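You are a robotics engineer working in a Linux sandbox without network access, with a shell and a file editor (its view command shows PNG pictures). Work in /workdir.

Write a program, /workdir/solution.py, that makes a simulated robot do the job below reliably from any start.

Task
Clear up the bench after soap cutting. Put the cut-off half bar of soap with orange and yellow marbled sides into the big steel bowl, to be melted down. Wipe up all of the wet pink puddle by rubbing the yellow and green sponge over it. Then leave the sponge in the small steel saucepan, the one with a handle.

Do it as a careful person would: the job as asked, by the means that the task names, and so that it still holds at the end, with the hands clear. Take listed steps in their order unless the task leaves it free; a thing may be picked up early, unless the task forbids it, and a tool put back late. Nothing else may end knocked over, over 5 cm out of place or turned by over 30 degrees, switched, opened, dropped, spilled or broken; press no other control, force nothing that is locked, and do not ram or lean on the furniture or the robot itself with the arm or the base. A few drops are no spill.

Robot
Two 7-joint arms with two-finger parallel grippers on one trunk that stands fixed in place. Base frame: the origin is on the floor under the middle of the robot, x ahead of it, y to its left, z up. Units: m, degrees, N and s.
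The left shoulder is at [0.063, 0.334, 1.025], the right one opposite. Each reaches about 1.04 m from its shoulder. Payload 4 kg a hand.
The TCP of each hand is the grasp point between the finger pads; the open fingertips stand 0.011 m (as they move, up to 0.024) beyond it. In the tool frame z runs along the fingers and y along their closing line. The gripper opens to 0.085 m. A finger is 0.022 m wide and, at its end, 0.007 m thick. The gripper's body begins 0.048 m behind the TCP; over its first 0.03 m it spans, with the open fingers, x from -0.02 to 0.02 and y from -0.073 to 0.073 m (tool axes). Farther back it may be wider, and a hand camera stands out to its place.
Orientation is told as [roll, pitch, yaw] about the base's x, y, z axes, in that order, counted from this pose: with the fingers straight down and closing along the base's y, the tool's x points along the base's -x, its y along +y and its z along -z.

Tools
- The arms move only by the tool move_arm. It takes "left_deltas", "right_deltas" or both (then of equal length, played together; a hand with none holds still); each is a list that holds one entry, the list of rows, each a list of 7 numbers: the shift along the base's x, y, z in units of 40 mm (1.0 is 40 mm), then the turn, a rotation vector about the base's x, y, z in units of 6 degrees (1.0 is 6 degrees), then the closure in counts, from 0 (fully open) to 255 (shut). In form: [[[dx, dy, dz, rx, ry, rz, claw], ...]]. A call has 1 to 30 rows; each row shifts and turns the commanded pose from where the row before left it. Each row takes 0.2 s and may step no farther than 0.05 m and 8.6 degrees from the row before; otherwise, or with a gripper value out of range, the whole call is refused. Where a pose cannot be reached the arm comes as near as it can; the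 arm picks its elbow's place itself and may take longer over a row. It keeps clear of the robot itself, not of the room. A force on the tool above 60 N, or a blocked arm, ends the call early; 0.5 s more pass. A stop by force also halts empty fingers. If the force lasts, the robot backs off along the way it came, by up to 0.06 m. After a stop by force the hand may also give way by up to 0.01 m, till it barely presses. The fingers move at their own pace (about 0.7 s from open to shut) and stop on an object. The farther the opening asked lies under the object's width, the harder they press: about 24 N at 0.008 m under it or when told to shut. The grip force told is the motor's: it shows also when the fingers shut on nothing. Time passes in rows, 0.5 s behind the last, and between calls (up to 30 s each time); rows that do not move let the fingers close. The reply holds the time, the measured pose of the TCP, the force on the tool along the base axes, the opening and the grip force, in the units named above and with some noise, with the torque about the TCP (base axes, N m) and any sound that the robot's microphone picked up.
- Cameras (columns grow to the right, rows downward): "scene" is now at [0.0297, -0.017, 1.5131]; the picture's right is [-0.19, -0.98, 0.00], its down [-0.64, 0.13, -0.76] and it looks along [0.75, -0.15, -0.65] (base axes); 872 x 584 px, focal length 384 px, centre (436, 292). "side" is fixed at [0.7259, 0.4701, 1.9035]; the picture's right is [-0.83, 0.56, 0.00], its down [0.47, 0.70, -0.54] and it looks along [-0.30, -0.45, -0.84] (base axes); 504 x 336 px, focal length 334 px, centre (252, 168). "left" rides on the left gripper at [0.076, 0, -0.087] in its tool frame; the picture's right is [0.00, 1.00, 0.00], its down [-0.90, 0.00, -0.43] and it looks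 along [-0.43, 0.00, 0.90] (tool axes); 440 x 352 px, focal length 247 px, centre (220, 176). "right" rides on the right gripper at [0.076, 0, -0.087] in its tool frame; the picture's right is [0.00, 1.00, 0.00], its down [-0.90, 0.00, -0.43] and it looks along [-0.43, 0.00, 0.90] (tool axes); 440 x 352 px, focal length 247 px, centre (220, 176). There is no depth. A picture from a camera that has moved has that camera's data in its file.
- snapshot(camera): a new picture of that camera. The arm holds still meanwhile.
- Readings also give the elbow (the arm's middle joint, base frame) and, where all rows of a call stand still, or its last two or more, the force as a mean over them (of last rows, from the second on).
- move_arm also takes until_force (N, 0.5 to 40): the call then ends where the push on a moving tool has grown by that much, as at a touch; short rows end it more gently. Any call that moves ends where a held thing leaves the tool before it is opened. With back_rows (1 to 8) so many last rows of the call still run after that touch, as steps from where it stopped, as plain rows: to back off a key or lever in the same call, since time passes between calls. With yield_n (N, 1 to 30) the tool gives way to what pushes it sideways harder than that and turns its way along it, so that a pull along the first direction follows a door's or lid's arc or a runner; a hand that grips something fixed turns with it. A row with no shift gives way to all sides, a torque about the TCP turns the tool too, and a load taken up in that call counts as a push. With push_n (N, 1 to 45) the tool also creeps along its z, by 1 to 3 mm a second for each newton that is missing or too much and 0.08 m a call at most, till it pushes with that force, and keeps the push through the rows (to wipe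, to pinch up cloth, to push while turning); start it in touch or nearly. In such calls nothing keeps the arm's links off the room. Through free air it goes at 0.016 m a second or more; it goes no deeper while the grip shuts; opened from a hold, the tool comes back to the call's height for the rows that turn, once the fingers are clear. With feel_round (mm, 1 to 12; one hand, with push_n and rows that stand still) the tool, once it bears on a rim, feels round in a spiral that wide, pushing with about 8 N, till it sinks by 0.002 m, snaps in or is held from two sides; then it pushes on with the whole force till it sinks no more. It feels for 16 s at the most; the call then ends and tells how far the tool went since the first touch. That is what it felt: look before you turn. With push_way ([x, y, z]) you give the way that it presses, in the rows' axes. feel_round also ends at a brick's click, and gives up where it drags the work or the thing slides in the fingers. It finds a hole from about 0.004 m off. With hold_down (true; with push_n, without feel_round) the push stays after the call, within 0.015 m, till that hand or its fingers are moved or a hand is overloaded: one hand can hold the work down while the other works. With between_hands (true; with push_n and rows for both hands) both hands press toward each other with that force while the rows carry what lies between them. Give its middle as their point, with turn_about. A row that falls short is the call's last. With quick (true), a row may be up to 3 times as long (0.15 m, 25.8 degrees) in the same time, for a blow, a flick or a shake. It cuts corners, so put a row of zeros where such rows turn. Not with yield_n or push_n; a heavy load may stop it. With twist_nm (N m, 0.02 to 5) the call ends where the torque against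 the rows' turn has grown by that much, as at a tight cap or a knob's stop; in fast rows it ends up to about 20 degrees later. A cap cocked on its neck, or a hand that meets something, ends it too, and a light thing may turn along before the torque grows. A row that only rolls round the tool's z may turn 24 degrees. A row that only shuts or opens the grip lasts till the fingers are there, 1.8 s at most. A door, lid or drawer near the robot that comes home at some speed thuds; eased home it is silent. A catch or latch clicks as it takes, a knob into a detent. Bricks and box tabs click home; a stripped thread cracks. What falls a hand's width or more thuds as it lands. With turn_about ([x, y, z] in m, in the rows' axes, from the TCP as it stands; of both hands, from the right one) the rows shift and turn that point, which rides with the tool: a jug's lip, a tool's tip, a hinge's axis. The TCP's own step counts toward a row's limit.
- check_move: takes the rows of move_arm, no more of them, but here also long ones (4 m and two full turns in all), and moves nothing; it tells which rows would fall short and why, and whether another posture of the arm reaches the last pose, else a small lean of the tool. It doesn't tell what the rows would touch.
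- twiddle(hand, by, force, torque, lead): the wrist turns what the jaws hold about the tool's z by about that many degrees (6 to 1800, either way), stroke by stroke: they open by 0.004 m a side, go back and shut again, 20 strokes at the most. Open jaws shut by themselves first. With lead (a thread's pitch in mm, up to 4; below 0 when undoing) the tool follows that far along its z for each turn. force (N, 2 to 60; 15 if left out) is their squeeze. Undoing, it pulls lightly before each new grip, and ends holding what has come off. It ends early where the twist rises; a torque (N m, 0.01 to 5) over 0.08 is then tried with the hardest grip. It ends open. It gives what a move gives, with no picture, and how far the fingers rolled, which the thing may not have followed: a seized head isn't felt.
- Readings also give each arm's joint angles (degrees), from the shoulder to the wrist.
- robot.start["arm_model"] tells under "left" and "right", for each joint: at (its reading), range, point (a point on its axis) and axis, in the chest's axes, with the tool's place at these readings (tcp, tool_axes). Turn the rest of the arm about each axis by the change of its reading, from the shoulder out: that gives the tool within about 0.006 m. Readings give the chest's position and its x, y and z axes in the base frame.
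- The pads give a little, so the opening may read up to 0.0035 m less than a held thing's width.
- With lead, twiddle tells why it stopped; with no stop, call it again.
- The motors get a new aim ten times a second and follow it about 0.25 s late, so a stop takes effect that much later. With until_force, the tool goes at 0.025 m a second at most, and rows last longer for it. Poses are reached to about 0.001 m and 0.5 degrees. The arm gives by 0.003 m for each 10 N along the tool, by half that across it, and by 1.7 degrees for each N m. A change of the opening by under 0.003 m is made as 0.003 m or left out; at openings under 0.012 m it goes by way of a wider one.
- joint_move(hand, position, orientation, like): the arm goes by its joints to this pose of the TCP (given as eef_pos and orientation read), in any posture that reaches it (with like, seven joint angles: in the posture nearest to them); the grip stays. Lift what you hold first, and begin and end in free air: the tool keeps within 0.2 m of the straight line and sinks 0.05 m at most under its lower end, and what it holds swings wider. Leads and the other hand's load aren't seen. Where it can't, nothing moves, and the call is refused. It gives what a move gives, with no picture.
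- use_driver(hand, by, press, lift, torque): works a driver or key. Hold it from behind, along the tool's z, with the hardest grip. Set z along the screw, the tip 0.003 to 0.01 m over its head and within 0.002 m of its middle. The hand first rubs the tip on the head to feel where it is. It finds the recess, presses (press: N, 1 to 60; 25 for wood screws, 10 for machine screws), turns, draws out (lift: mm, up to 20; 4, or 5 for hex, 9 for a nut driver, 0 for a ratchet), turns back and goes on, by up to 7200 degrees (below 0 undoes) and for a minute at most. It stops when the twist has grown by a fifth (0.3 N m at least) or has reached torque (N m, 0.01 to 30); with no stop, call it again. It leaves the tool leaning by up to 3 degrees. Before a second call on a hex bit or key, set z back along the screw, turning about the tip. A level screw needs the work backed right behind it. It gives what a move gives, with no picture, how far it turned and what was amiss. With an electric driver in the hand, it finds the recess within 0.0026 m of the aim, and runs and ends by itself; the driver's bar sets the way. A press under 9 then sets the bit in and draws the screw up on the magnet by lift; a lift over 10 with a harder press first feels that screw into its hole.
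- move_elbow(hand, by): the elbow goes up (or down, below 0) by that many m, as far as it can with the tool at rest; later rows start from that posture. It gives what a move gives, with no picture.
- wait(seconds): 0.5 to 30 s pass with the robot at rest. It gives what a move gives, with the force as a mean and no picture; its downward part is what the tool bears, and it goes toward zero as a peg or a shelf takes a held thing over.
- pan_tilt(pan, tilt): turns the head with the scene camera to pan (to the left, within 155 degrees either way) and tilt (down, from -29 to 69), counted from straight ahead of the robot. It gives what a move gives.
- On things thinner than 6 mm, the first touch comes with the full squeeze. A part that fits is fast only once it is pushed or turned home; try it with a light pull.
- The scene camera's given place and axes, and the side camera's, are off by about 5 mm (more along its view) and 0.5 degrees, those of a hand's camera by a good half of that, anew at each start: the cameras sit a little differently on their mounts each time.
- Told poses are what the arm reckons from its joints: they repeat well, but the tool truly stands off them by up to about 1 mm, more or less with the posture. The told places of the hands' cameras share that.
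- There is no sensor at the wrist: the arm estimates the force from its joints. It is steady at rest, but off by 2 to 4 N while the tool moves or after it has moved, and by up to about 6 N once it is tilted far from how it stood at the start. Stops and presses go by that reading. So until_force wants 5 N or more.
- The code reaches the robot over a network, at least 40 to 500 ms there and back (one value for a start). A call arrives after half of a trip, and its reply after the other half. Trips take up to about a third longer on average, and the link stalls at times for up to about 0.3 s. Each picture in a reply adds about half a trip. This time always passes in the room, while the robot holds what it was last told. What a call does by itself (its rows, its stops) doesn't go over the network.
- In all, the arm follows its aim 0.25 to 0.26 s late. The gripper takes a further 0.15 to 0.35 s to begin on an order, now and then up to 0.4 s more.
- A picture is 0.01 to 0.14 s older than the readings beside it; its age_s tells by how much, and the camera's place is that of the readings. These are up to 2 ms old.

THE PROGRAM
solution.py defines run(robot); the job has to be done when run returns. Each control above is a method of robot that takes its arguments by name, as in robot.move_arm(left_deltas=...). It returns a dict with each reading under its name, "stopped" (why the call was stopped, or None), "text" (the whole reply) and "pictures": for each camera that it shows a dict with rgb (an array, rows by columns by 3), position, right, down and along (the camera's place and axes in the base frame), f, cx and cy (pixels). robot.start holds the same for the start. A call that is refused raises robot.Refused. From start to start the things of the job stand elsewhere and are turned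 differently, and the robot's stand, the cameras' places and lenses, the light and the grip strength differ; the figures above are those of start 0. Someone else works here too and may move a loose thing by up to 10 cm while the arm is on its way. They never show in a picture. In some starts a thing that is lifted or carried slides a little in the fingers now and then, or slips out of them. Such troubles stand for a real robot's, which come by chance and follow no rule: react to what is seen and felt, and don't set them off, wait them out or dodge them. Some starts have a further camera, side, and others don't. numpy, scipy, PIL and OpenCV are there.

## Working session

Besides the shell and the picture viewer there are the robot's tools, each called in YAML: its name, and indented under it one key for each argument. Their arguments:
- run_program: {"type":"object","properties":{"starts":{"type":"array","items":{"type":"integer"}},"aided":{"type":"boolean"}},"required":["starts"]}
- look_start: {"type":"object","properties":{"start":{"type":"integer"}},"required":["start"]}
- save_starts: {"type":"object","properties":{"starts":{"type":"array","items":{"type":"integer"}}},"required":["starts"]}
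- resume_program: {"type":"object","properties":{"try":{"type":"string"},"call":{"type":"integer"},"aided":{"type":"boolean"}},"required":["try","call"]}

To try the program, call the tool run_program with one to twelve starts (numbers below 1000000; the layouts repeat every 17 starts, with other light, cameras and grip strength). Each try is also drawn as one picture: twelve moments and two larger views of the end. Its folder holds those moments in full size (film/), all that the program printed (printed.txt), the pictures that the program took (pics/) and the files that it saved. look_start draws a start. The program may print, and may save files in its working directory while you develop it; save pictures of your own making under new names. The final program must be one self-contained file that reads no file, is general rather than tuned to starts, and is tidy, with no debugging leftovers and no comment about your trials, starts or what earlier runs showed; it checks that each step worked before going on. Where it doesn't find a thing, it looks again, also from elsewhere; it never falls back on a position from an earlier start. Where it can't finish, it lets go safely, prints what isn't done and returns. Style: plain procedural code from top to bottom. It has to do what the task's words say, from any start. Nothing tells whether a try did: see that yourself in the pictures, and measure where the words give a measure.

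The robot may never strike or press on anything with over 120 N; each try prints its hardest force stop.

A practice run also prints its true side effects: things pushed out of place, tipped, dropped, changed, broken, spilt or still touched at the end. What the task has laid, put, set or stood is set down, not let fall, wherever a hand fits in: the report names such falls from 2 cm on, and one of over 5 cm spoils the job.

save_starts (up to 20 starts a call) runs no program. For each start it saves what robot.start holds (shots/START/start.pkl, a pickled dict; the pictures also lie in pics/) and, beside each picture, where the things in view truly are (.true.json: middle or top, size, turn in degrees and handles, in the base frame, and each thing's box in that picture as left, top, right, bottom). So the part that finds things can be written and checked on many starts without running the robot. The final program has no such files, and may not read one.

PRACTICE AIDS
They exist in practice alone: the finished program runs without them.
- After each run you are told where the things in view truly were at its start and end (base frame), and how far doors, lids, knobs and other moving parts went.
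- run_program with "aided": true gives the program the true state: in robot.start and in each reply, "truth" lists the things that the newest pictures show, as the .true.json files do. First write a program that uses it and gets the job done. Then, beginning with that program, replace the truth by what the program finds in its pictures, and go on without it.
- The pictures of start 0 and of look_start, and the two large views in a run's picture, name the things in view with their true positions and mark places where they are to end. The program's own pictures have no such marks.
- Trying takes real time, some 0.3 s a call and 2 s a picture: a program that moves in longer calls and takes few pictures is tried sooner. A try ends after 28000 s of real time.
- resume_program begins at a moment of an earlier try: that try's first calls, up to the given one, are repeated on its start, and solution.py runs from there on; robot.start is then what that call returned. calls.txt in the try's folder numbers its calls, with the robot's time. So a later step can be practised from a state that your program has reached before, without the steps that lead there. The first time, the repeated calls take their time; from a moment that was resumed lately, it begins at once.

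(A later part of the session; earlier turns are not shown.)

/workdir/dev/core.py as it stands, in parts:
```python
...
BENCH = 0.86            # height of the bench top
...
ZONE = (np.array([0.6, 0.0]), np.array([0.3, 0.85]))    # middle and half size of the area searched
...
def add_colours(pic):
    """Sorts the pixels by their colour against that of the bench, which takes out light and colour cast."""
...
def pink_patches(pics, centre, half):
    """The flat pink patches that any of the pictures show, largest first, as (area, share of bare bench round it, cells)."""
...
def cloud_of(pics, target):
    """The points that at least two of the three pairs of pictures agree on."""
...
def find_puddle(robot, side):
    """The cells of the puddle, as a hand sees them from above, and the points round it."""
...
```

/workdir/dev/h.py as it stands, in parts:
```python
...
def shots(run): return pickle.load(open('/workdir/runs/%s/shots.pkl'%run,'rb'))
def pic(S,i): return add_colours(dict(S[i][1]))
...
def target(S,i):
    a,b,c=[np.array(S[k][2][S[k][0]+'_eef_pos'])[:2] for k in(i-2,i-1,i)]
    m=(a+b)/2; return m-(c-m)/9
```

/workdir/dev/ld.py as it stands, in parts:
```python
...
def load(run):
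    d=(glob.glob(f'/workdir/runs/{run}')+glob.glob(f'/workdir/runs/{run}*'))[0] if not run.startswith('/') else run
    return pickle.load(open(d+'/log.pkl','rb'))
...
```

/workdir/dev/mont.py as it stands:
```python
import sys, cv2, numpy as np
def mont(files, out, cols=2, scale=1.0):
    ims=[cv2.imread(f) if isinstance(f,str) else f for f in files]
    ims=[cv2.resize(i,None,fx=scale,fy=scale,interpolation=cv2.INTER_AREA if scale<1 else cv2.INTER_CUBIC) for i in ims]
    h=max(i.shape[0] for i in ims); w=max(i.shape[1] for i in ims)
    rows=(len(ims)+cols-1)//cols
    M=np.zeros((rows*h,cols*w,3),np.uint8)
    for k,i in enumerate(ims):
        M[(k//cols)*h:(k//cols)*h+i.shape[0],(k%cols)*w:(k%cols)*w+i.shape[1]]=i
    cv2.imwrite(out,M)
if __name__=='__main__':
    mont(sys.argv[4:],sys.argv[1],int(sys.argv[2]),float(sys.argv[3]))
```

```bash
cd /workdir; cat dev/tail.py; cat dev/sv.py; grep -n "" runs/020_start404/out.txt | sed -n 60,150p | cut -c1-260
```

```text
# ---- development trace
import pickle, traceback
TRACE, SHOTS = [], []
def brief(v):
        return '{' + ' '.join('%s=%s' % (k, brief(x)) for k, x in v.items() if k in ('centre', 'yaw', 'length', 'width', 'top', 'room', 'spot', 'tilt', 'opening', 'offset', 'name')) + '}'
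    if isinstance(v, (list, tuple)):
        return '[' + ' '.join(brief(x) for x in v[:6]) + ']'
    if isinstance(v, np.ndarray):
        return brief(v.tolist()) if v.size < 5 else 'arr%s' % (v.shape,)
    if isinstance(v, (float, np.floating)):
        return '%.3f' % v
    return str(v)[:30] if isinstance(v, (str, int, np.integer, bool, np.bool_, type(None))) else ''
def traced(name):
    f = globals()[name]
    def g(*a, **k):
        if name == 'scan':
            TRACE.append('%6.1f scan #%d' % (now['t'], len(SHOTS)))
        r = f(*a, **k)
        extra = ''
        if name in ('move', 'grip') or (name == 'play' and k.get('push_n')):
            h = a[1]
            extra = ' at %s %s F%s w%.3f f%.0f %s' % (brief(now[h + '_eef_pos']), np.round(now[h + '_orientation']), np.round(now[h + '_contact_force']), now[h + '_width'], now[h + '_finger_force'], (now['stopped'] or '')[:70])
            odd = [l for l in now['text'].split('\n') if not l.startswith(('left_', 'right_', 't:', 'chest', 'head', 'stopped in')) and 'allow a turn' not in l]
            extra += ' '.join(odd)
            a = a[2:] if name != 'play' else ()
        elif name == 'play':
            return r
        elif name == 'look':
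            SHOTS.append((a[1], {q: r[q] for q in ('rgb', 'position', 'right', 'down', 'along', 'f', 'cx', 'cy')}, {q: v for q, v in now.items() if q not in ('pictures', 'text')}))
            return r
        else:
            a = [x for x in a if isinstance(x, np.ndarray) and x.size < 5]
        TRACE.append('%6.1f #%d %s%s -> %s%s' % (now['t'], len(SHOTS) - 1, name, brief(a), brief(r), extra))
        return r
    globals()[name] = g
for _n in 'move grip play look scan measure best_block plan_grasp match_top still_there pick offset_in_hand peaks put_in lies_in puddle_left follow_vessels find_vessel spot_vessel find_puddle slide_clear plan_slide'.split():
    if _n in globals():
        traced(_n)
_run = run
def run(robot):
    try:
        _run(robot)
    except Exception:
        print(traceback.format_exc()[-700:])
    finally:
        open('out.txt', 'w').write('\n'.join(TRACE))
        pickle.dump(SHOTS, open('shots.pkl', 'wb'))
import sys,pickle,glob,cv2,numpy as np
from mont import mont
# sv.py cols scale run:idx,idx ...
ims=[]
for a in sys.argv[3:]:
    run,idx=a.split(':'); S=pickle.load(open('/workdir/runs/%s/shots.pkl'%run,'rb'))
    for i in idx.split(','):
        cam,p,n=S[int(i)]; im=p['rgb'][...,::-1].copy()
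        if cam=='scene': im=im[100:452,216:656].copy()
        cv2.putText(im,run[4:]+' #'+i,(3,16),0,0.6,(255,0,0),2); ims.append(im)
mont(ims,'m1.png',int(sys.argv[1]),float(sys.argv[2]))
60:  74.7 scan #14
61:  76.2 #13 grip[0.085] -> None at [0.523 0.035 1.060] [ 0.  0. 79.] F[-1.  1.  0.] w0.085 f0 
62:  78.1 #13 move[[0.548 0.011 1.080] 37.543] -> True at [0.548 0.010 1.081] [-0.  0. 38.] F[-0.  1.  0.] w0.085 f0 
63:  79.6 #14 move[[0.506 0.066 1.080] 37.543] -> True at [0.506 0.067 1.079] [-0. -0. 38.] F[2. 1. 0.] w0.085 f0 
64:  81.1 #15 move[[0.563 0.066 1.080] 37.543] -> True at [0.563 0.066 1.081] [ 0.  0. 38.] F[-1.  3.  2.] w0.085 f0 
65:  81.1 #16 scan[[0.523 0.035]] -> [[{} {} {}] arr(17669, 3)]
66:  81.1 #16 best_block[[0.523 0.035]] -> {centre=[0.525 0.056] yaw=80 length=0.087 width=0.018 top=0.908}
67:  81.1 #16 measure[[0.523 0.035]] -> {centre=[0.525 0.056] yaw=80 length=0.092 width=0.018 top=0.908}
68:  81.1 #16 peaks[] -> [[0.611 [0.524 0.056]]]
69:  81.1 #16 lies_in[] -> True
70:  84.8 #16 move[[0.400 0.500 1.200] 90] -> True at [0.399 0.501 1.200] [-0.  0. 90.] F[-0.  1.  1.] w0.085 f0 
71:  86.6 #17 peaks[] -> [[0.855 [0.459 -0.455]] [0.709 [0.781 -0.075]] [0.690 [0.575 0.071]] [0.659 [0.643 0.337]]]
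72:  86.6 #17 spot_vessel[] -> [[1.234 [0.459 -0.455]] [0.933 [0.781 -0.075]]]
73:  88.7 #17 move[[0.428 -0.495 1.090] -127.481] -> True at [0.427 -0.495 1.089] [  -0.   -0. -128.] F[-1. -2. -2.] w0.085 f0 
74:  88.7 #18 peaks[] -> [[0.627 [0.455 -0.465]]]
75:  88.7 #18 find_vessel[] -> True
76:  90.8 #18 move[[0.400 -0.500 1.200] -90] -> True at [0.400 -0.500 1.202] [  0.   0. -90.] F[-0.  1. -1.] w0.085 f0 
77:  96.0 scan #22
78:  97.2 #21 grip[0.085] -> None at [0.400 0.500 1.199] [ 0.  0. 90.] F[0. 1. 0.] w0.085 f0 
79:  99.5 #21 move[[0.589 0.641 1.080] 101.109] -> True at [0.589 0.641 1.081] [ -0.  -0. 101.] F[-2.  0.  1.] w0.085 f0 
80: 100.9 #22 move[[0.521 0.627 1.080] 101.109] -> True at [0.520 0.627 1.079] [ -0.   0. 101.] F[ 2.  2. -0.] w0.085 f0 
81: 102.2 #23 move[[0.546 0.678 1.080] 101.109] -> True at [0.547 0.678 1.080] [  0.   0. 101.] F[ 0. -0.  1.] w0.085 f0 
82: 102.2 #24 scan[[0.556 0.629]] -> [[{} {} {}] arr(104338, 3)]
83: 102.2 #24 find_puddle[] -> [arr(2210, 2) arr(104338, 3)]
84: 105.0 #24 move[[0.400 0.500 1.200] 90] -> True at [0.400 0.500 1.200] [-0. -0. 90.] F[2. 3. 1.] w0.085 f0 
85: 106.5 #25 peaks[] -> [[0.823 [0.450 -0.178]]]
86: 106.5 scan #26
87: 107.9 #25 grip[0.085] -> None at [0.400 0.500 1.200] [ 0.  0. 90.] F[1. 2. 2.] w0.085 f0 
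88: 113.1 #25 move[[0.465 -0.210 1.080] 17.514] -> True at [0.465 -0.210 1.081] [-10.  -4.  17.] F[0. 2. 0.] w0.085 f0 
89: 114.6 #26 move[[0.444 -0.143 1.080] 17.514] -> True at [0.444 -0.143 1.080] [-0.  0. 18.] F[-1.  1.  3.] w0.085 f0 
90: 115.9 #27 move[[0.498 -0.163 1.080] 17.514] -> True at [0.497 -0.161 1.079] [-7. -3. 18.] F[1. 0. 2.] w0.085 f0 
91: 115.9 #28 scan[[0.450 -0.178]] -> [[{} {} {}] arr(68558, 3)]
92: 115.9 #28 best_block[[0.450 -0.178]] -> {centre=[0.451 -0.184] yaw=86 length=0.088 width=0.056 top=0.901}
93: 115.9 #28 measure[[0.450 -0.178]] -> {centre=[0.451 -0.184] yaw=86 length=0.090 width=0.056 top=0.901}
94: 115.9 #28 plan_grasp[] -> {room=0.009 spot=[0.451 -0.184 0.903] yaw=86 tilt=[0 0] opening=0.082 offset=0.000}
95: 119.3 #28 move[[0.451 -0.184 1.060] 86] -> True at [0.451 -0.185 1.061] [-3.  3. 86.] F[0. 0. 2.] w0.085 f0 
96: 120.6 #28 grip[0.082] -> None at [0.451 -0.185 1.061] [-3.  3. 86.] F[0. 0. 2.] w0.082 f0 
97: 122.1 #28 move[[0.451 -0.184 0.978] 86 [0 0]] -> True at [0.451 -0.184 0.979] [ 0. -0. 86.] F[ 0.  2. -0.] w0.082 f0 
98: 122.1 #29 match_top[] -> [0.809 [0.457 -0.190] 86]
99: 122.1 #29 still_there[] -> True
100: 126.1 #29 move[[0.451 -0.184 0.903] 86 [0 0]] -> True at [0.451 -0.184 0.903] [ 0. -0. 86.] F[1. 1. 1.] w0.082 f0 
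101: 126.1 #30 match_top[] -> [0.855 [0.457 -0.192] 86]
102: 126.1 #30 still_there[] -> True
103: 128.1 #30 grip[0.036] -> None at [0.451 -0.185 0.907] [ 0. -0. 86.] F[1. 1. 6.] w0.037 f6 
104: 129.8 #30 move[[0.451 -0.184 0.978] 86 [0 0]] -> True at [0.451 -0.183 0.974] [ 0. -0. 86.] F[3. 2. 0.] w0.037 f4 
105: 131.3 #30 move[[0.451 -0.183 1.060]] -> True at [0.450 -0.182 1.059] [-2.  3. 86.] F[-0.  0.  1.] w0.037 f3 
106: 131.3 #30 pick[] -> {room=0.009 spot=[0.451 -0.184 0.903] yaw=86 tilt=[0 0] opening=0.082 offset=0.000}
107: 133.3 #31 peaks[] -> []
108: 133.3 #31 spot_vessel[] -> []
109: 133.3 #31 peaks[] -> [[0.701 [0.821 0.575]] [0.665 [0.723 0.669]] [0.660 [0.597 0.813]]]
110: 133.3 #31 spot_vessel[] -> [[0.902 [0.821 0.575]]]
111: 133.3 #31 follow_vessels[] -> None
112: 139.3 #31 move[[0.641 0.596 1.060] 116.750] -> True at [0.641 0.596 1.060] [ -2.   0. 117.] F[1. 2. 1.] w0.037 f4 
113: 141.2 #31 move[[0.641 0.596 0.921] 116.750] -> True at [0.644 0.596 0.953] [ -2.   0. 117.] F[-0.  2. 40.] w0.040 f14 
114: 142.4 #31 move[[0.641 0.596 0.874] 116.750 [0 0] 0.004] -> False at [0.646 0.598 0.957] [ -2.   0. 117.] F[ 0. -0. 10.] w0.038 f9 stopped in row 3 (left hand): the force on the tool changed by as much
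115: 143.8 #31 move[[0.641 0.596 0.874] 116.750 [0 0] 0.004] -> False at [0.646 0.599 0.960] [ -2.   0. 117.] F[-1.  0. 10.] w0.038 f8 stopped in row 4 (left hand): the force on the tool changed by as much
116: 144.9 #32 peaks[] -> [[0.708 [0.519 0.061]]]
117: 144.9 #32 spot_vessel[] -> [[0.708 [0.519 0.061]]]
118: 144.9 #32 peaks[] -> [[0.725 [0.785 -0.063]] [0.708 [0.577 0.075]] [0.674 [0.599 0.815]] [0.666 [0.649 0.351]]]
119: 144.9 #32 spot_vessel[] -> [[0.863 [0.785 -0.063]]]
120: 144.9 #32 follow_vessels[] -> None
121: 147.4 #32 move[[0.646 0.599 1.060]] -> True at [0.645 0.597 1.053] [ -2.  -0. 117.] F[-0. -0.  1.] w0.037 f4 
122: 148.2 #32 move[[0.641 0.596 1.060] 116.750] -> True at [0.641 0.596 1.061] [ -3.   0. 117.] F[1. 1. 1.] w0.037 f4 
123: 150.1 #32 move[[0.641 0.596 0.921] 116.750] -> True at [0.643 0.597 0.952] [ -1.   0. 117.] F[-3.  1. 38.] w0.040 f15 
124: 151.4 #32 move[[0.641 0.596 0.874] 116.750 [0 0] 0.004] -> False at [0.645 0.599 0.956] [ -2.   0. 117.] F[0. 0. 9.] w0.038 f9 stopped in row 3 (left hand): the force on the tool changed by as much
125: 152.7 #32 move[[0.641 0.596 0.874] 116.750 [0 0] 0.004] -> False at [0.645 0.600 0.958] [ -2.   0. 117.] F[-1.  1.  5.] w0.038 f8 stopped in row 3 (left hand): the force on the tool changed by as much
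126: 153.8 #33 peaks[] -> [[0.709 [0.519 0.063]]]
127: 153.8 #33 spot_vessel[] -> [[0.709 [0.519 0.063]]]
128: 153.8 #33 peaks[] -> [[0.718 [0.577 0.075]] [0.717 [0.785 -0.063]] [0.685 [0.599 0.813]] [0.661 [0.649 0.351]]]
129: 153.8 #33 spot_vessel[] -> []
130: 153.8 #33 follow_vessels[] -> None
131: 156.2 #33 move[[0.645 0.601 1.060]] -> True at [0.644 0.599 1.055] [ -3.   0. 117.] F[-1.  1.  1.] w0.037 f6 
132: 157.1 #33 move[[0.641 0.596 1.060] 116.750] -> True at [0.641 0.595 1.060] [ -3.  -0. 117.] F[0. 1. 2.] w0.037 f6 
133: 159.0 #33 move[[0.641 0.596 0.921] 116.750] -> True at [0.644 0.597 0.952] [ -2.   0. 117.] F[-2.  0. 38.] w0.040 f14 
134: 160.3 #33 move[[0.641 0.596 0.874] 116.750 [0 0] 0.004] -> False at [0.646 0.600 0.955] [ -3.   0. 117.] F[0. 1. 9.] w0.038 f9 stopped in row 3 (left hand): the force on the tool changed by as much
135: 161.6 #33 move[[0.641 0.596 0.874] 116.750 [0 0] 0.004] -> False at [0.647 0.600 0.958] [ -2.   0. 117.] F[1. 0. 7.] w0.038 f8 stopped in row 3 (left hand): the force on the tool changed by as much
136: 162.7 #34 peaks[] -> [[0.710 [0.519 0.063]]]
137: 162.7 #34 spot_vessel[] -> [[0.710 [0.519 0.063]]]
138: 162.7 #34 peaks[] -> [[0.725 [0.785 -0.063]] [0.723 [0.577 0.073]] [0.679 [0.599 0.813]] [0.674 [0.649 0.349]]]
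139: 162.7 #34 spot_vessel[] -> [[0.856 [0.785 -0.063]]]
140: 162.7 #34 follow_vessels[] -> None
141: 165.4 #34 move[[0.647 0.600 1.060]] -> True at [0.646 0.599 1.056] [ -3.  -0. 117.] F[0. 1. 1.] w0.037 f6 
142: 166.6 #34 move[[0.641 0.596 1.060] 116.750] -> True at [0.641 0.597 1.060] [ -2.   0. 117.] F[1. 2. 0.] w0.037 f6 
143: 168.5 #34 move[[0.641 0.596 0.921] 116.750] -> True at [0.643 0.597 0.952] [ -2.   0. 117.] F[-3.  0. 38.] w0.040 f14 
144: 169.8 #34 move[[0.641 0.596 0.874] 116.750 [0 0] 0.004] -> False at [0.645 0.599 0.955] [ -2.   0. 117.] F[0. 0. 9.] w0.038 f9 stopped in row 3 (left hand): the force on the tool changed by as much
145: 171.3 #34 move[[0.641 0.596 0.874] 116.750 [0 0] 0.004] -> False at [0.646 0.600 0.957] [ -2.   0. 117.] F[-0.  0.  6.] w0.038 f9 stopped in row 4 (left hand): the force on the tool changed by as much
146: 172.5 #35 peaks[] -> [[0.706 [0.519 0.063]]]
147: 172.5 #35 spot_vessel[] -> [[0.706 [0.519 0.063]]]
148: 172.5 #35 peaks[] -> [[0.719 [0.785 -0.063]] [0.706 [0.577 0.073]] [0.682 [0.599 0.813]] [0.664 [0.649 0.349]]]
149: 172.5 #35 spot_vessel[] -> []
150: 172.5 #35 follow_vessels[] -> None
```

View /workdir/runs/020_start404/film.png

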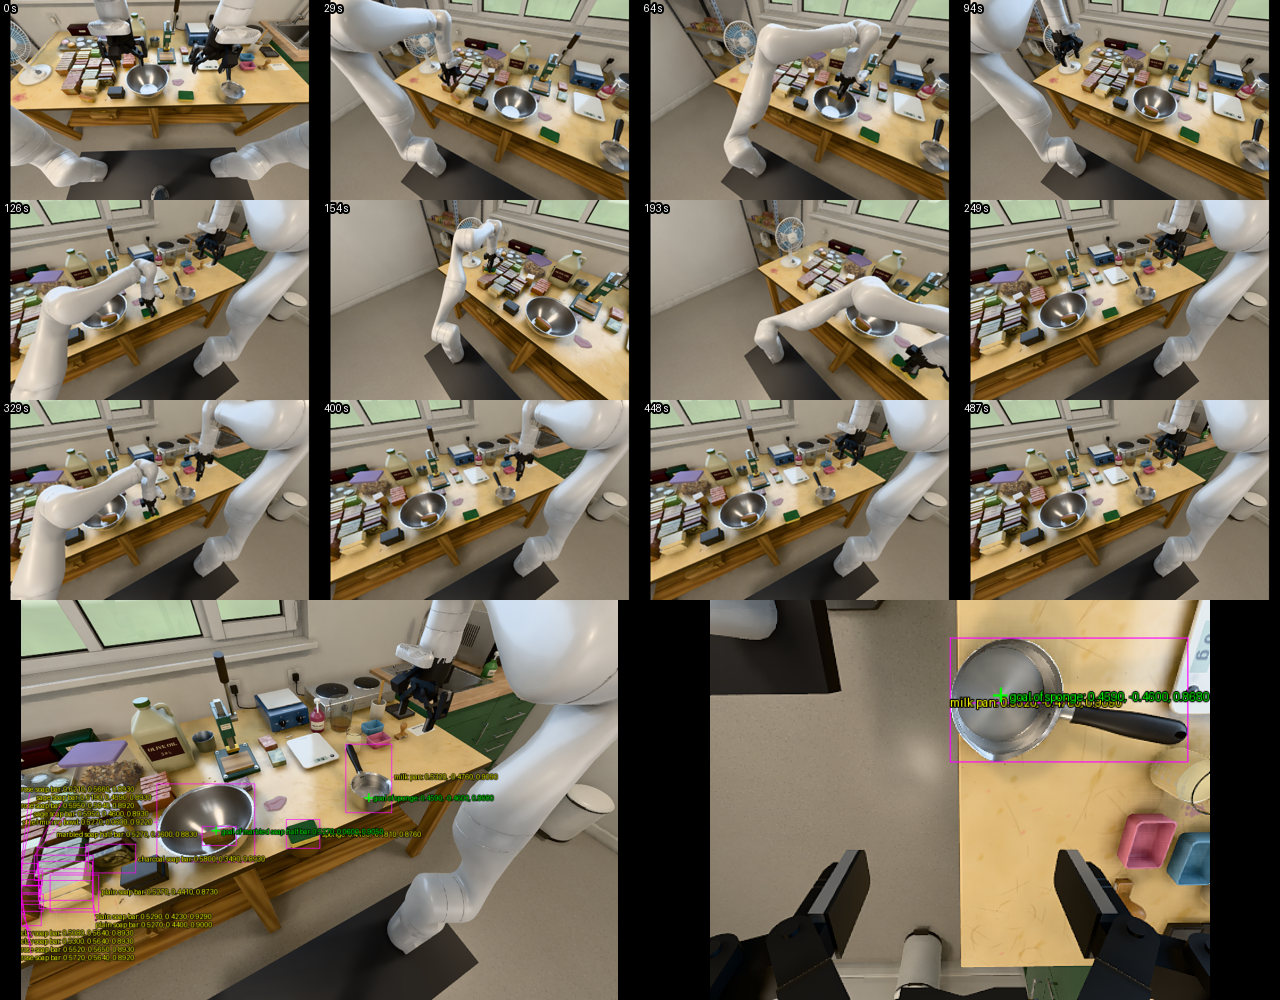

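```bash
cd /workdir/dev; cat h.py; cat > pd.py <<'E'
import sys,pickle,numpy as np,cv2
sys.path.insert(0,'/workdir/dev')
import core as C
S=pickle.load(open('/workdir/runs/020_start404/shots.pkl','rb'))
for i in (17,19,20,21):
    cam,p,n=S[i]; pic=C.add_colours({k:np.asarray(v) for k,v in p.items()})
    print(i,cam,[(round(a*1e4,1),round(float(b),2),c.mean(0).round(3).tolist()) for a,b,c in C.pink_patches([pic],*C.ZONE)][:8])
pics=[C.add_colours({k:np.asarray(v) for k,v in S[i][1].items()}) for i in (22,23,24)]
print([(round(a*1e4,1),round(float(b),2),c.mean(0).round(3).tolist()) for a,b,c in C.pink_patches(pics,np.array([0.556,0.629]),0.08)])
cv2.imwrite('m2.png',np.vstack([S[19][1]['rgb'][...,::-1],S[21][1]['rgb'][...,::-1]]))
E
python3 pd.py; python3 sv.py 3 1 020_start404:22,23,24
```

```text
import sys,pickle,glob,cv2,numpy as np
from mont import mont
import core
from core import *
def shots(run): return pickle.load(open('/workdir/runs/%s/shots.pkl'%run,'rb'))
def pic(S,i): return add_colours(dict(S[i][1]))
def proj(p,P):
    Q=np.asarray(P)-p['position']; z=Q@p['along']
    return np.stack([p['cx']+p['f']*(Q@p['right'])/z,p['cy']+p['f']*(Q@p['down'])/z],-1)
def hmap(Q,c,half=.14,grow=0):
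    g=plane(c,half,0); ij=np.round((Q[:,:2]-g[0,0,:2])/CELL).astype(int); ok=(ij>=0).all(1)&(ij<g.shape[0]).all(1)
    Hm=np.full(g.shape[:2],-1.); np.maximum.at(Hm,(ij[ok,1],ij[ok,0]),Q[ok,2]-BENCH)
    if grow: Hm=cv2.dilate(Hm,np.ones((2,2)))
    col=cv2.applyColorMap(np.clip((Hm+.01)/.13*255,0,255).astype('u1'),cv2.COLORMAP_TURBO); col[Hm<-.5]=255
    return cv2.transpose(col)[::-1,::-1]
def top(p,c,z,half=.14): return cv2.transpose(sample(p,p['rgb'],plane(c,half,z)).astype('u1')[...,::-1])[::-1,::-1]
def target(S,i):
    a,b,c=[np.array(S[k][2][S[k][0]+'_eef_pos'])[:2] for k in(i-2,i-1,i)]
    m=(a+b)/2; return m-(c-m)/9
17 scene [(93.6, 0.09, [0.846, 0.237]), (40.3, 0.32, [0.734, -0.732]), (37.6, 0.68, [0.588, -0.147]), (36.9, 0.02, [0.833, 0.604]), (16.0, 0.03, [0.651, 0.582]), (13.9, 0.1, [0.56, 0.065]), (5.1, 0.38, [0.789, -0.682]), (3.0, 0.09, [0.721, -0.083])]
19 scene [(93.7, 0.09, [0.847, 0.237]), (40.3, 0.33, [0.733, -0.733]), (37.2, 0.69, [0.588, -0.146]), (36.8, 0.03, [0.833, 0.604]), (16.3, 0.04, [0.652, 0.582]), (12.9, 0.1, [0.56, 0.064]), (6.2, 0.38, [0.786, -0.68]), (3.1, 0.06, [0.719, -0.083])]
20 scene [(100.0, 0.45, [0.644, 0.619]), (87.1, 0.08, [0.849, 0.234]), (63.3, 0.07, [0.839, 0.62]), (38.2, 0.66, [0.591, -0.146]), (8.4, 0.08, [0.562, 0.048]), (6.6, 0.75, [0.556, 0.628]), (6.5, 0.01, [0.774, -0.058]), (3.7, 0.23, [0.734, 0.652])]
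21 scene [(98.4, 0.4, [0.64, 0.62]), (92.2, 0.09, [0.848, 0.235]), (63.7, 0.07, [0.833, 0.621]), (40.6, 0.25, [0.741, -0.731]), (37.0, 0.6, [0.59, -0.146]), (11.6, 0.72, [0.556, 0.629]), (10.2, 0.08, [0.56, 0.052]), (3.4, 0.36, [0.79, -0.683])]
[(89.2, 0.99, [0.564, 0.584])]
```

View /workdir/dev/m2.png

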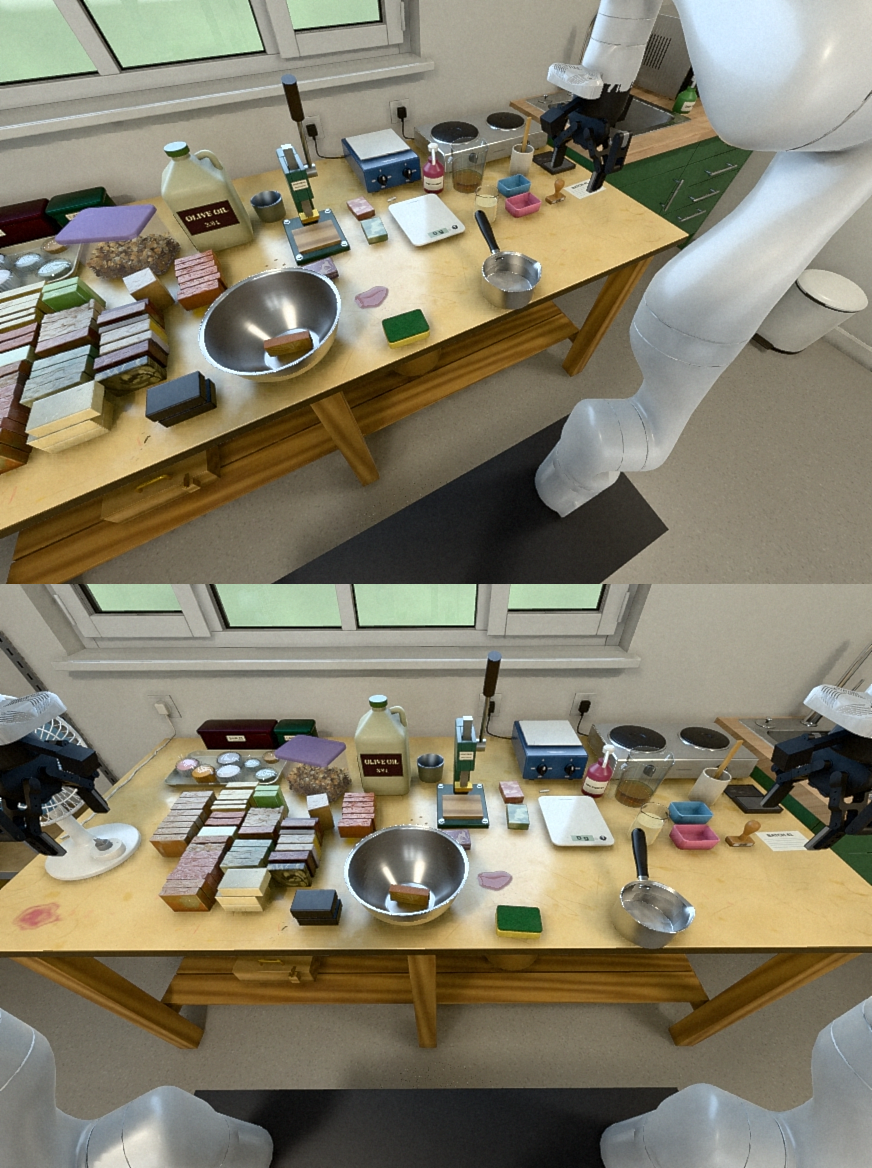

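View /workdir/dev/m1.png

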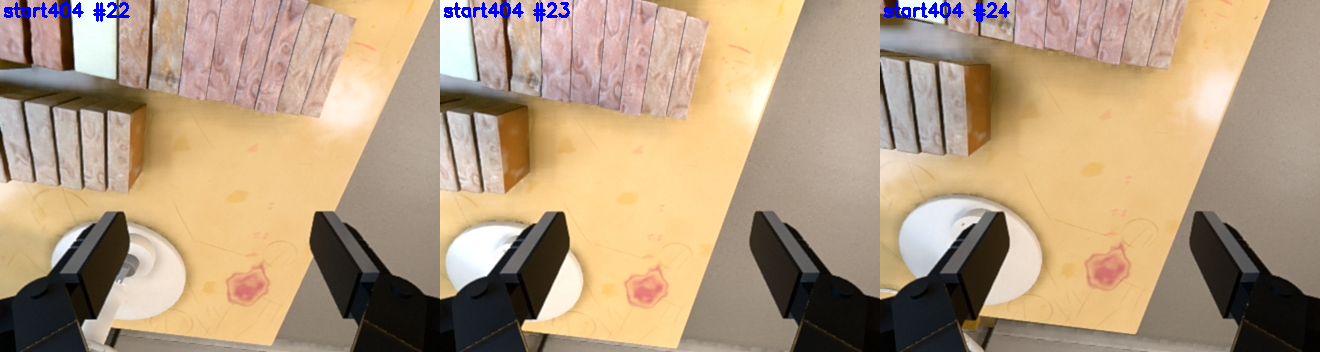

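```bash
cd /workdir; ls runs | wc -l; ls runs/*/shots.pkl | wc -l; ls shots | tr '\n' ' '; ls shots/0 shots/0/pics 2>/dev/null; python3 - <<'E'
import json,glob
f=sorted(glob.glob('/workdir/shots/0/pics/*scene*.true.json'))[0]
d=json.load(open(f))
print(type(d))
L=d if isinstance(d,list) else d.get('things',d)
print(sorted(set(x['name'] for x in L)) if isinstance(L,list) else L.keys())
E
ls dev; nproc
```

```text
77
55
0 1 10 11 12 13 14 15 16 2 21 22 23 24 25 26 27 28 29 3 30 31 32 33 34 35 36 37 38 39 4 40 41 42 43 44 45 46 47 48 49 5 50 51 52 53 54 55 56 57 58 59 6 60 7 8 9 shots/0:
pics
start.pkl

shots/0/pics:
000_left.json
000_left.png
000_left.true.json
000_right.json
000_right.png
000_right.true.json
000_scene.json
000_scene.png
000_scene.true.json
000_side.json
000_side.png
000_side.true.json
<class 'dict'>
['charcoal soap bar', 'marbled soap half bar', 'milk pan', 'plain soap bar', 'sponge', 'steel mixing bowl', 'tar soap bar']
a.png
aided1.py
b.png
cen.py
col.py
core.py
core_v15.py
core_v19.py
ct.py
ev.py
exp.py
fl.py
gr.py
h.py
ld.py
lib0.py
lib1.py
lib2.py
lib3.py
m1.png
m2.png
m3.png
mont.py
pd.py
per.py
st.py
stress.py
sv.py
t1.py
t2.py
t3.py
t4.py
t5.py
t6.py
t7.py
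t8.py
t9.py
tail.py
v.py
ves.pkl
ves.py
ves2.pkl
ves2.py
2
```

```bash
cd /workdir/dev; cat > pud.py <<'E'
import glob,re,os
from h import *
rows=[]
for f in sorted(glob.glob('/workdir/runs/*/shots.pkl')):
    run=f.split('/')[-2]
    if not os.path.exists(f[:-9]+'out.txt'): continue
    L=open(f[:-9]+'out.txt').read().split('\n')
    k=[i for i,l in enumerate(L) if ' find_puddle[' in l]
    if not k: continue
    m=re.search(r'#(\d+) scan\[\[(\S+) (\S+?)\]',L[k[0]-1])
    if not m: print(run,'?');continue
    idx=int(m[1]); spot=np.array([float(m[2]),float(m[3])])
    if run=='020_start404': spot=np.array([.588,-.147])
    S=shots(run)
    out=[]
    heads=[i for i in range(idx) if S[i][0]=='scene']
    for i in heads[:1]+heads[-1:]:
        P=pink_patches([pic(S,i)],*ZONE)
        t=[(a,b) for a,b,c in P if np.linalg.norm(c.mean(0)-spot)<.04]
        o=[(b,a,c.mean(0)) for a,b,c in P if np.linalg.norm(c.mean(0)-spot)>=.04 and a>.001]
        o=max(o,key=lambda x:x[0]) if o else (0,0,np.zeros(2))
        out.append('%s | other %.2f %3.0f %s'%('%3.0f %.2f'%(t[0][0]*1e4,t[0][1]) if t else '  none  ',o[0],o[1]*1e4,o[2].round(2)))
    rows.append((run,idx,spot))
    print(run.ljust(14),spot,' || '.join(out),flush=True)
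pickle.dump(rows,open('pud.pkl','wb'))
E
python3 pud.py
```

```text
012_start0     [ 0.641 -0.194]  40 1.00 | other 0.37  53 [ 0.79 -0.77] ||  41 1.00 | other 0.37  50 [ 0.78 -0.77]
013_start0     [ 0.642 -0.195]  40 1.00 | other 0.37  53 [ 0.79 -0.77] ||  40 1.00 | other 0.38  53 [ 0.79 -0.77]
014_start10    [ 0.654 -0.151]  41 1.00 | other 0.42  53 [ 0.81 -0.73] ||  41 1.00 | other 0.41  51 [ 0.81 -0.73]
014_start13    [ 0.572 -0.15 ]  39 1.00 | other 0.33  46 [ 0.72 -0.71] ||  38 1.00 | other 0.34  14 [ 0.72 -0.09]
014_start14    [ 0.705 -0.139]  37 1.00 | other 0.49  75 [ 0.86 -0.71] ||  38 1.00 | other 0.47  73 [ 0.86 -0.71]
014_start20    [ 0.577 -0.152]  39 1.00 | other 0.48  88 [0.85 0.23] ||  39 1.00 | other 0.48  87 [0.85 0.23]
014_start4     [ 0.585 -0.098]  38 1.00 | other 0.55 110 [ 0.74 -0.67] ||  39 1.00 | other 0.55 111 [ 0.74 -0.67]
015_start0     [ 0.642 -0.195]  40 1.00 | other 0.37  53 [ 0.79 -0.77] ||  40 1.00 | other 0.37  50 [ 0.78 -0.77]
015_start1     [ 0.593 -0.152]  40 0.99 | other 0.40  61 [ 0.75 -0.73] ||  39 0.98 | other 0.41  58 [ 0.75 -0.73]
015_start13    [ 0.572 -0.15 ]  39 1.00 | other 0.32  43 [ 0.72 -0.71] ||  38 1.00 | other 0.35  42 [ 0.72 -0.71]
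015_start14    [ 0.706 -0.139]  38 1.00 | other 0.49  74 [ 0.86 -0.71] ||  38 1.00 | other 0.48  73 [ 0.86 -0.71]
015_start2     [ 0.579 -0.148]  36 1.00 | other 0.54 110 [ 0.74 -0.71] ||  35 1.00 | other 0.52 110 [ 0.74 -0.71]
015_start4     [ 0.584 -0.097]  38 1.00 | other 0.55 110 [ 0.74 -0.67] ||  39 1.00 | other 0.54 110 [ 0.74 -0.67]
016_start22    [ 0.589 -0.146]  39 1.00 | other 0.51 115 [ 0.75 -0.73] ||  40 1.00 | other 0.50 114 [ 0.75 -0.73]
016_start23    [ 0.636 -0.149]  41 0.95 | other 0.36  49 [ 0.78 -0.73] ||  41 0.96 | other 0.35  50 [ 0.78 -0.73]
016_start24    [ 0.67  -0.191]  40 1.00 | other 0.42  44 [ 0.8  -0.76] ||  41 1.00 | other 0.45  53 [ 0.8  -0.75]
016_start25    [ 0.637 -0.147]  37 1.00 | other 0.73 115 [ 0.81 -0.73] ||  38 1.00 | other 0.73 113 [ 0.81 -0.73]
016_start26    [ 0.627 -0.096]  39 1.00 | other 0.56 118 [ 0.79 -0.67] ||  39 1.00 | other 0.55 114 [ 0.79 -0.67]
016_start27    [ 0.653 -0.149]  40 0.96 | other 0.53 133 [ 0.82 -0.74] ||  39 0.98 | other 0.53 132 [ 0.82 -0.74]
016_start28    [ 0.58  -0.093]  38 1.00 | other 0.60 117 [ 0.74 -0.66] ||  38 1.00 | other 0.62 117 [ 0.74 -0.66]
016_start29    [ 0.677 -0.097]  38 1.00 | other 0.65 122 [ 0.84 -0.67] ||  38 1.00 | other 0.42  11 [ 0.81 -0.03]
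016_start32    [ 0.627 -0.145]  39 1.00 | other 0.42  51 [ 0.76 -0.71] ||  39 1.00 | other 0.42  49 [ 0.76 -0.71]
016_start33    [ 0.635 -0.095]  38 1.00 | other 0.57 119 [ 0.79 -0.67] ||  39 1.00 | other 0.57 118 [ 0.79 -0.67]
016_start37    [ 0.594 -0.151]  42 1.00 | other 0.39  42 [ 0.74 -0.74] ||  42 1.00 | other 0.40  39 [ 0.74 -0.74]
016_start38    [ 0.596 -0.109]  41 1.00 | other 0.52 117 [ 0.76 -0.69] ||  41 1.00 | other 0.52 119 [ 0.76 -0.69]
017_start0     [ 0.642 -0.194]  40 1.00 | other 0.37  53 [ 0.79 -0.77] ||  40 1.00 | other 0.37  50 [ 0.78 -0.77]
017_start10    [ 0.654 -0.151]  41 1.00 | other 0.37  44 [ 0.8  -0.74] ||  41 1.00 | other 0.36  43 [ 0.8  -0.74]
017_start13    [ 0.572 -0.15 ]  39 1.00 | other 0.33  46 [ 0.72 -0.71] ||  38 1.00 | other 0.31  36 [ 0.71 -0.71]
017_start16    [ 0.626 -0.094]  37 0.98 | other 0.38  51 [ 0.76 -0.65] ||  38 0.99 | other 0.40  48 [ 0.76 -0.65]
017_start2     [ 0.58  -0.149]  36 1.00 | other 0.56 112 [ 0.74 -0.71] ||  36 1.00 | other 0.55 112 [ 0.74 -0.71]
017_start4     [ 0.584 -0.097]  38 1.00 | other 0.55 110 [ 0.74 -0.67] ||  39 1.00 | other 0.54 110 [ 0.74 -0.67]
017_start6     [ 0.634 -0.146]  40 0.95 | other 0.32  18 [ 0.78 -0.08] ||  41 0.95 | other 0.34  48 [ 0.78 -0.72]
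017_start9     [ 0.636 -0.1  ]  36 0.67 | other 0.57  17 [0.88 0.31] ||  36 0.72 | other 0.52 120 [ 0.81 -0.68]
018_start11    [ 0.585 -0.093]  39 1.00 | other 0.57 101 [0.64 0.67] ||  39 1.00 | other 0.55 115 [ 0.75 -0.67]
018_start12    [ 0.69  -0.098]  37 1.00 | other 0.65  85 [0.75 0.68] ||  38 1.00 | other 0.70 111 [ 0.85 -0.67]
018_start16    [ 0.625 -0.094]  37 0.99 | other 0.58  95 [0.68 0.66] ||  38 0.98 | other 0.39  45 [ 0.76 -0.65]
018_start21    [ 0.598 -0.087]  39 1.00 | other 0.62 104 [0.64 0.69] ||  40 1.00 | other 0.54  61 [0.86 0.31]
018_start3     [ 0.589 -0.148]  42 1.00 | other 0.62 107 [0.65 0.62] ||  42 1.00 | other 0.46  47 [ 0.73 -0.72]
018_start7     [ 0.682 -0.202]  42 1.00 | other 0.28  76 [0.75 0.56] ||  41 1.00 | other 0.43  56 [ 0.83 -0.77]
018_start8     [ 0.63  -0.149]  40 1.00 | other 0.51  96 [0.69 0.61] ||  40 1.00 | other 0.60 103 [ 0.8  -0.74]
018_start9     [ 0.636 -0.1  ]  38 1.00 | other 0.64  89 [0.7  0.67] ||  36 0.76 | other 0.52 121 [ 0.81 -0.68]
019_start0     [ 0.642 -0.195]  40 0.98 | other 0.40 101 [0.7  0.57] ||  40 1.00 | other 0.37  49 [ 0.78 -0.77]
019_start1     [ 0.593 -0.152]  41 0.99 | other 0.59 107 [0.65 0.62] ||  40 0.98 | other 0.42  60 [ 0.75 -0.73]
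020_start101   [ 0.643 -0.1  ]  39 1.00 | other 0.74  15 [0.88 0.31] ||  40 0.99 | other 0.55 120 [ 0.81 -0.68]
020_start1010  [ 0.698 -0.195]  40 1.00 | other 0.38 101 [0.76 0.57] ||  40 1.00 | other 0.42  45 [ 0.83 -0.77]
020_start1111  [ 0.638 -0.147]  40 0.94 | other 0.59  97 [0.7  0.62] ||  40 0.94 | other 0.41  23 [0.88 0.26]
020_start1212  [ 0.607 -0.149]  42 1.00 | other 0.62 106 [0.66 0.64] ||  45 1.00 | other 0.53 123 [ 0.78 -0.75]
020_start202   [ 0.631 -0.152]  36 1.00 | other 0.69  33 [0.87 0.24] ||  37 1.00 | other 0.39  62 [ 0.78 -0.71]
020_start303   [ 0.681 -0.153]  40 1.00 | other 0.49  11 [0.84 0.61] ||  39 1.00 | other 0.34  14 [ 0.82 -0.09]
020_start404   [ 0.588 -0.147]  38 0.71 | other 0.48  99 [0.64 0.62] ||  37 0.60 | other 0.72  12 [0.56 0.63]
020_start505   [ 0.697 -0.094]  37 1.00 | other 0.59 100 [0.76 0.69] ||  38 1.00 | other 0.45  65 [ 0.84 -0.66]
020_start606   [ 0.597 -0.108]  41 1.00 | other 0.60 106 [0.67 0.68] ||  41 1.00 | other 0.37  49 [ 0.74 -0.69]
020_start707   [ 0.653 -0.151]  39 1.00 | other 0.59 105 [0.72 0.63] ||  41 1.00 | other 0.53 127 [ 0.82 -0.74]
020_start808   [ 0.643 -0.091]  40 1.00 | other 0.51 107 [0.7  0.68] ||  42 1.00 | other 0.41  45 [ 0.78 -0.66]
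020_start909   [ 0.626 -0.146]  37 1.00 | other 0.56  85 [0.68 0.61] ||  38 1.00 | other 0.72 110 [ 0.79 -0.72]
```

```bash
cd /workdir/dev; cat > pud2.py <<'E'
from h import *
rows=pickle.load(open('pud.pkl','rb'))
for run,idx,spot in rows:
    if run[:3] in('012','013','014','015','017') and run!='017_start9': continue
    S=shots(run); spot=target(S,idx)
    pics=[pic(S,i) for i in (idx-2,idx-1,idx)]
    cloud=cloud_of(pics,spot)
    raised=cloud[cloud[:,2]>BENCH+0.012]
    out=[]
    for a,b,c in pink_patches(pics,spot,0.08):
        if a>.0005:
            out.append('a%.0f bare%.2f up%.2f %s'%(a*1e4,b,(cKDTree(raised[:,:2]).query(c)[0]<.003).mean(),c.mean(0).round(3)))
    single=['%.0f'%(1e4*max([a for a,b,c in pink_patches([p],spot,.08) if np.linalg.norm(c.mean(0)-spot)<.04]+[0])) for p in pics]
    print(run.ljust(14),' | '.join(out),single,flush=True)
E
python3 pud2.py
```

```text
016_start22    a38 bare1.00 up0.00 [ 0.592 -0.147] ['38', '38', '38']
016_start23    a38 bare1.00 up0.00 [ 0.643 -0.146] ['37', '37', '37']
016_start24    a40 bare1.00 up0.00 [ 0.692 -0.202] ['39', '39', '38']
016_start25    a39 bare1.00 up0.00 [ 0.64  -0.147] ['37', '38', '38']
016_start26    a39 bare1.00 up0.00 [ 0.643 -0.096] ['37', '38', '38']
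016_start27    a40 bare1.00 up0.00 [ 0.643 -0.147] ['38', '39', '39']
016_start28    a39 bare1.00 up0.00 [ 0.595 -0.099] ['37', '38', '38']
016_start29    a39 bare1.00 up0.00 [ 0.694 -0.102] ['38', '38', '38']
016_start32    a39 bare1.00 up0.00 [ 0.644 -0.148] ['38', '38', '38']
016_start33    a38 bare1.00 up0.00 [ 0.643 -0.096] ['37', '38', '37']
016_start37    a40 bare1.00 up0.00 [ 0.598 -0.149] ['38', '38', '38']
016_start38    a40 bare1.00 up0.00 [ 0.595 -0.096] ['39', '38', '39']
017_start9     a38 bare1.00 up0.00 [ 0.643 -0.094] ['36', '37', '37']
018_start11    a40 bare1.00 up0.00 [ 0.591 -0.099] ['38', '38', '39']
018_start12    a40 bare1.00 up0.00 [ 0.692 -0.096] ['38', '38', '39']
018_start16    a38 bare1.00 up0.00 [ 0.641 -0.097] ['37', '37', '37']
018_start21    a38 bare1.00 up0.00 [ 0.599 -0.094] ['37', '37', '37']
018_start3     a41 bare1.00 up0.01 [ 0.592 -0.15 ] ['40', '40', '40']
018_start7     a39 bare1.00 up0.00 [ 0.695 -0.198] ['38', '38', '38']
018_start8     a39 bare1.00 up0.00 [ 0.644 -0.145] ['38', '38', '38']
018_start9     a37 bare1.00 up0.00 [ 0.643 -0.094] ['36', '36', '36']
019_start0     a40 bare1.00 up0.00 [ 0.644 -0.198] ['39', '38', '38']
019_start1     a41 bare1.00 up0.00 [ 0.592 -0.149] ['40', '40', '40']
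020_start101   a38 bare1.00 up0.00 [ 0.644 -0.097] ['36', '36', '36']
020_start1010  a40 bare1.00 up0.00 [ 0.695 -0.199] ['39', '39', '39']
020_start1111  a42 bare1.00 up0.23 [ 0.646 -0.141] ['40', '40', '40']
020_start1212  a38 bare1.00 up0.00 [ 0.596 -0.153] ['37', '37', '38']
020_start202   a39 bare1.00 up0.00 [ 0.641 -0.143] ['38', '38', '38']
020_start303   a40 bare1.00 up0.00 [ 0.692 -0.15 ] ['39', '39', '39']
020_start404   a88 bare0.99 up0.73 [0.563 0.584] ['0', '0', '0']
020_start505   a37 bare1.00 up0.00 [ 0.692 -0.095] ['37', '36', '36']
020_start606   a39 bare1.00 up0.00 [ 0.59  -0.096] ['38', '38', '38']
020_start707   a39 bare1.00 up0.00 [ 0.645 -0.147] ['38', '38', '39']
020_start808   a39 bare1.00 up0.00 [ 0.64  -0.098] ['38', '38', '38']
020_start909   a39 bare1.00 up0.00 [ 0.642 -0.141] ['38', '37', '38']
```

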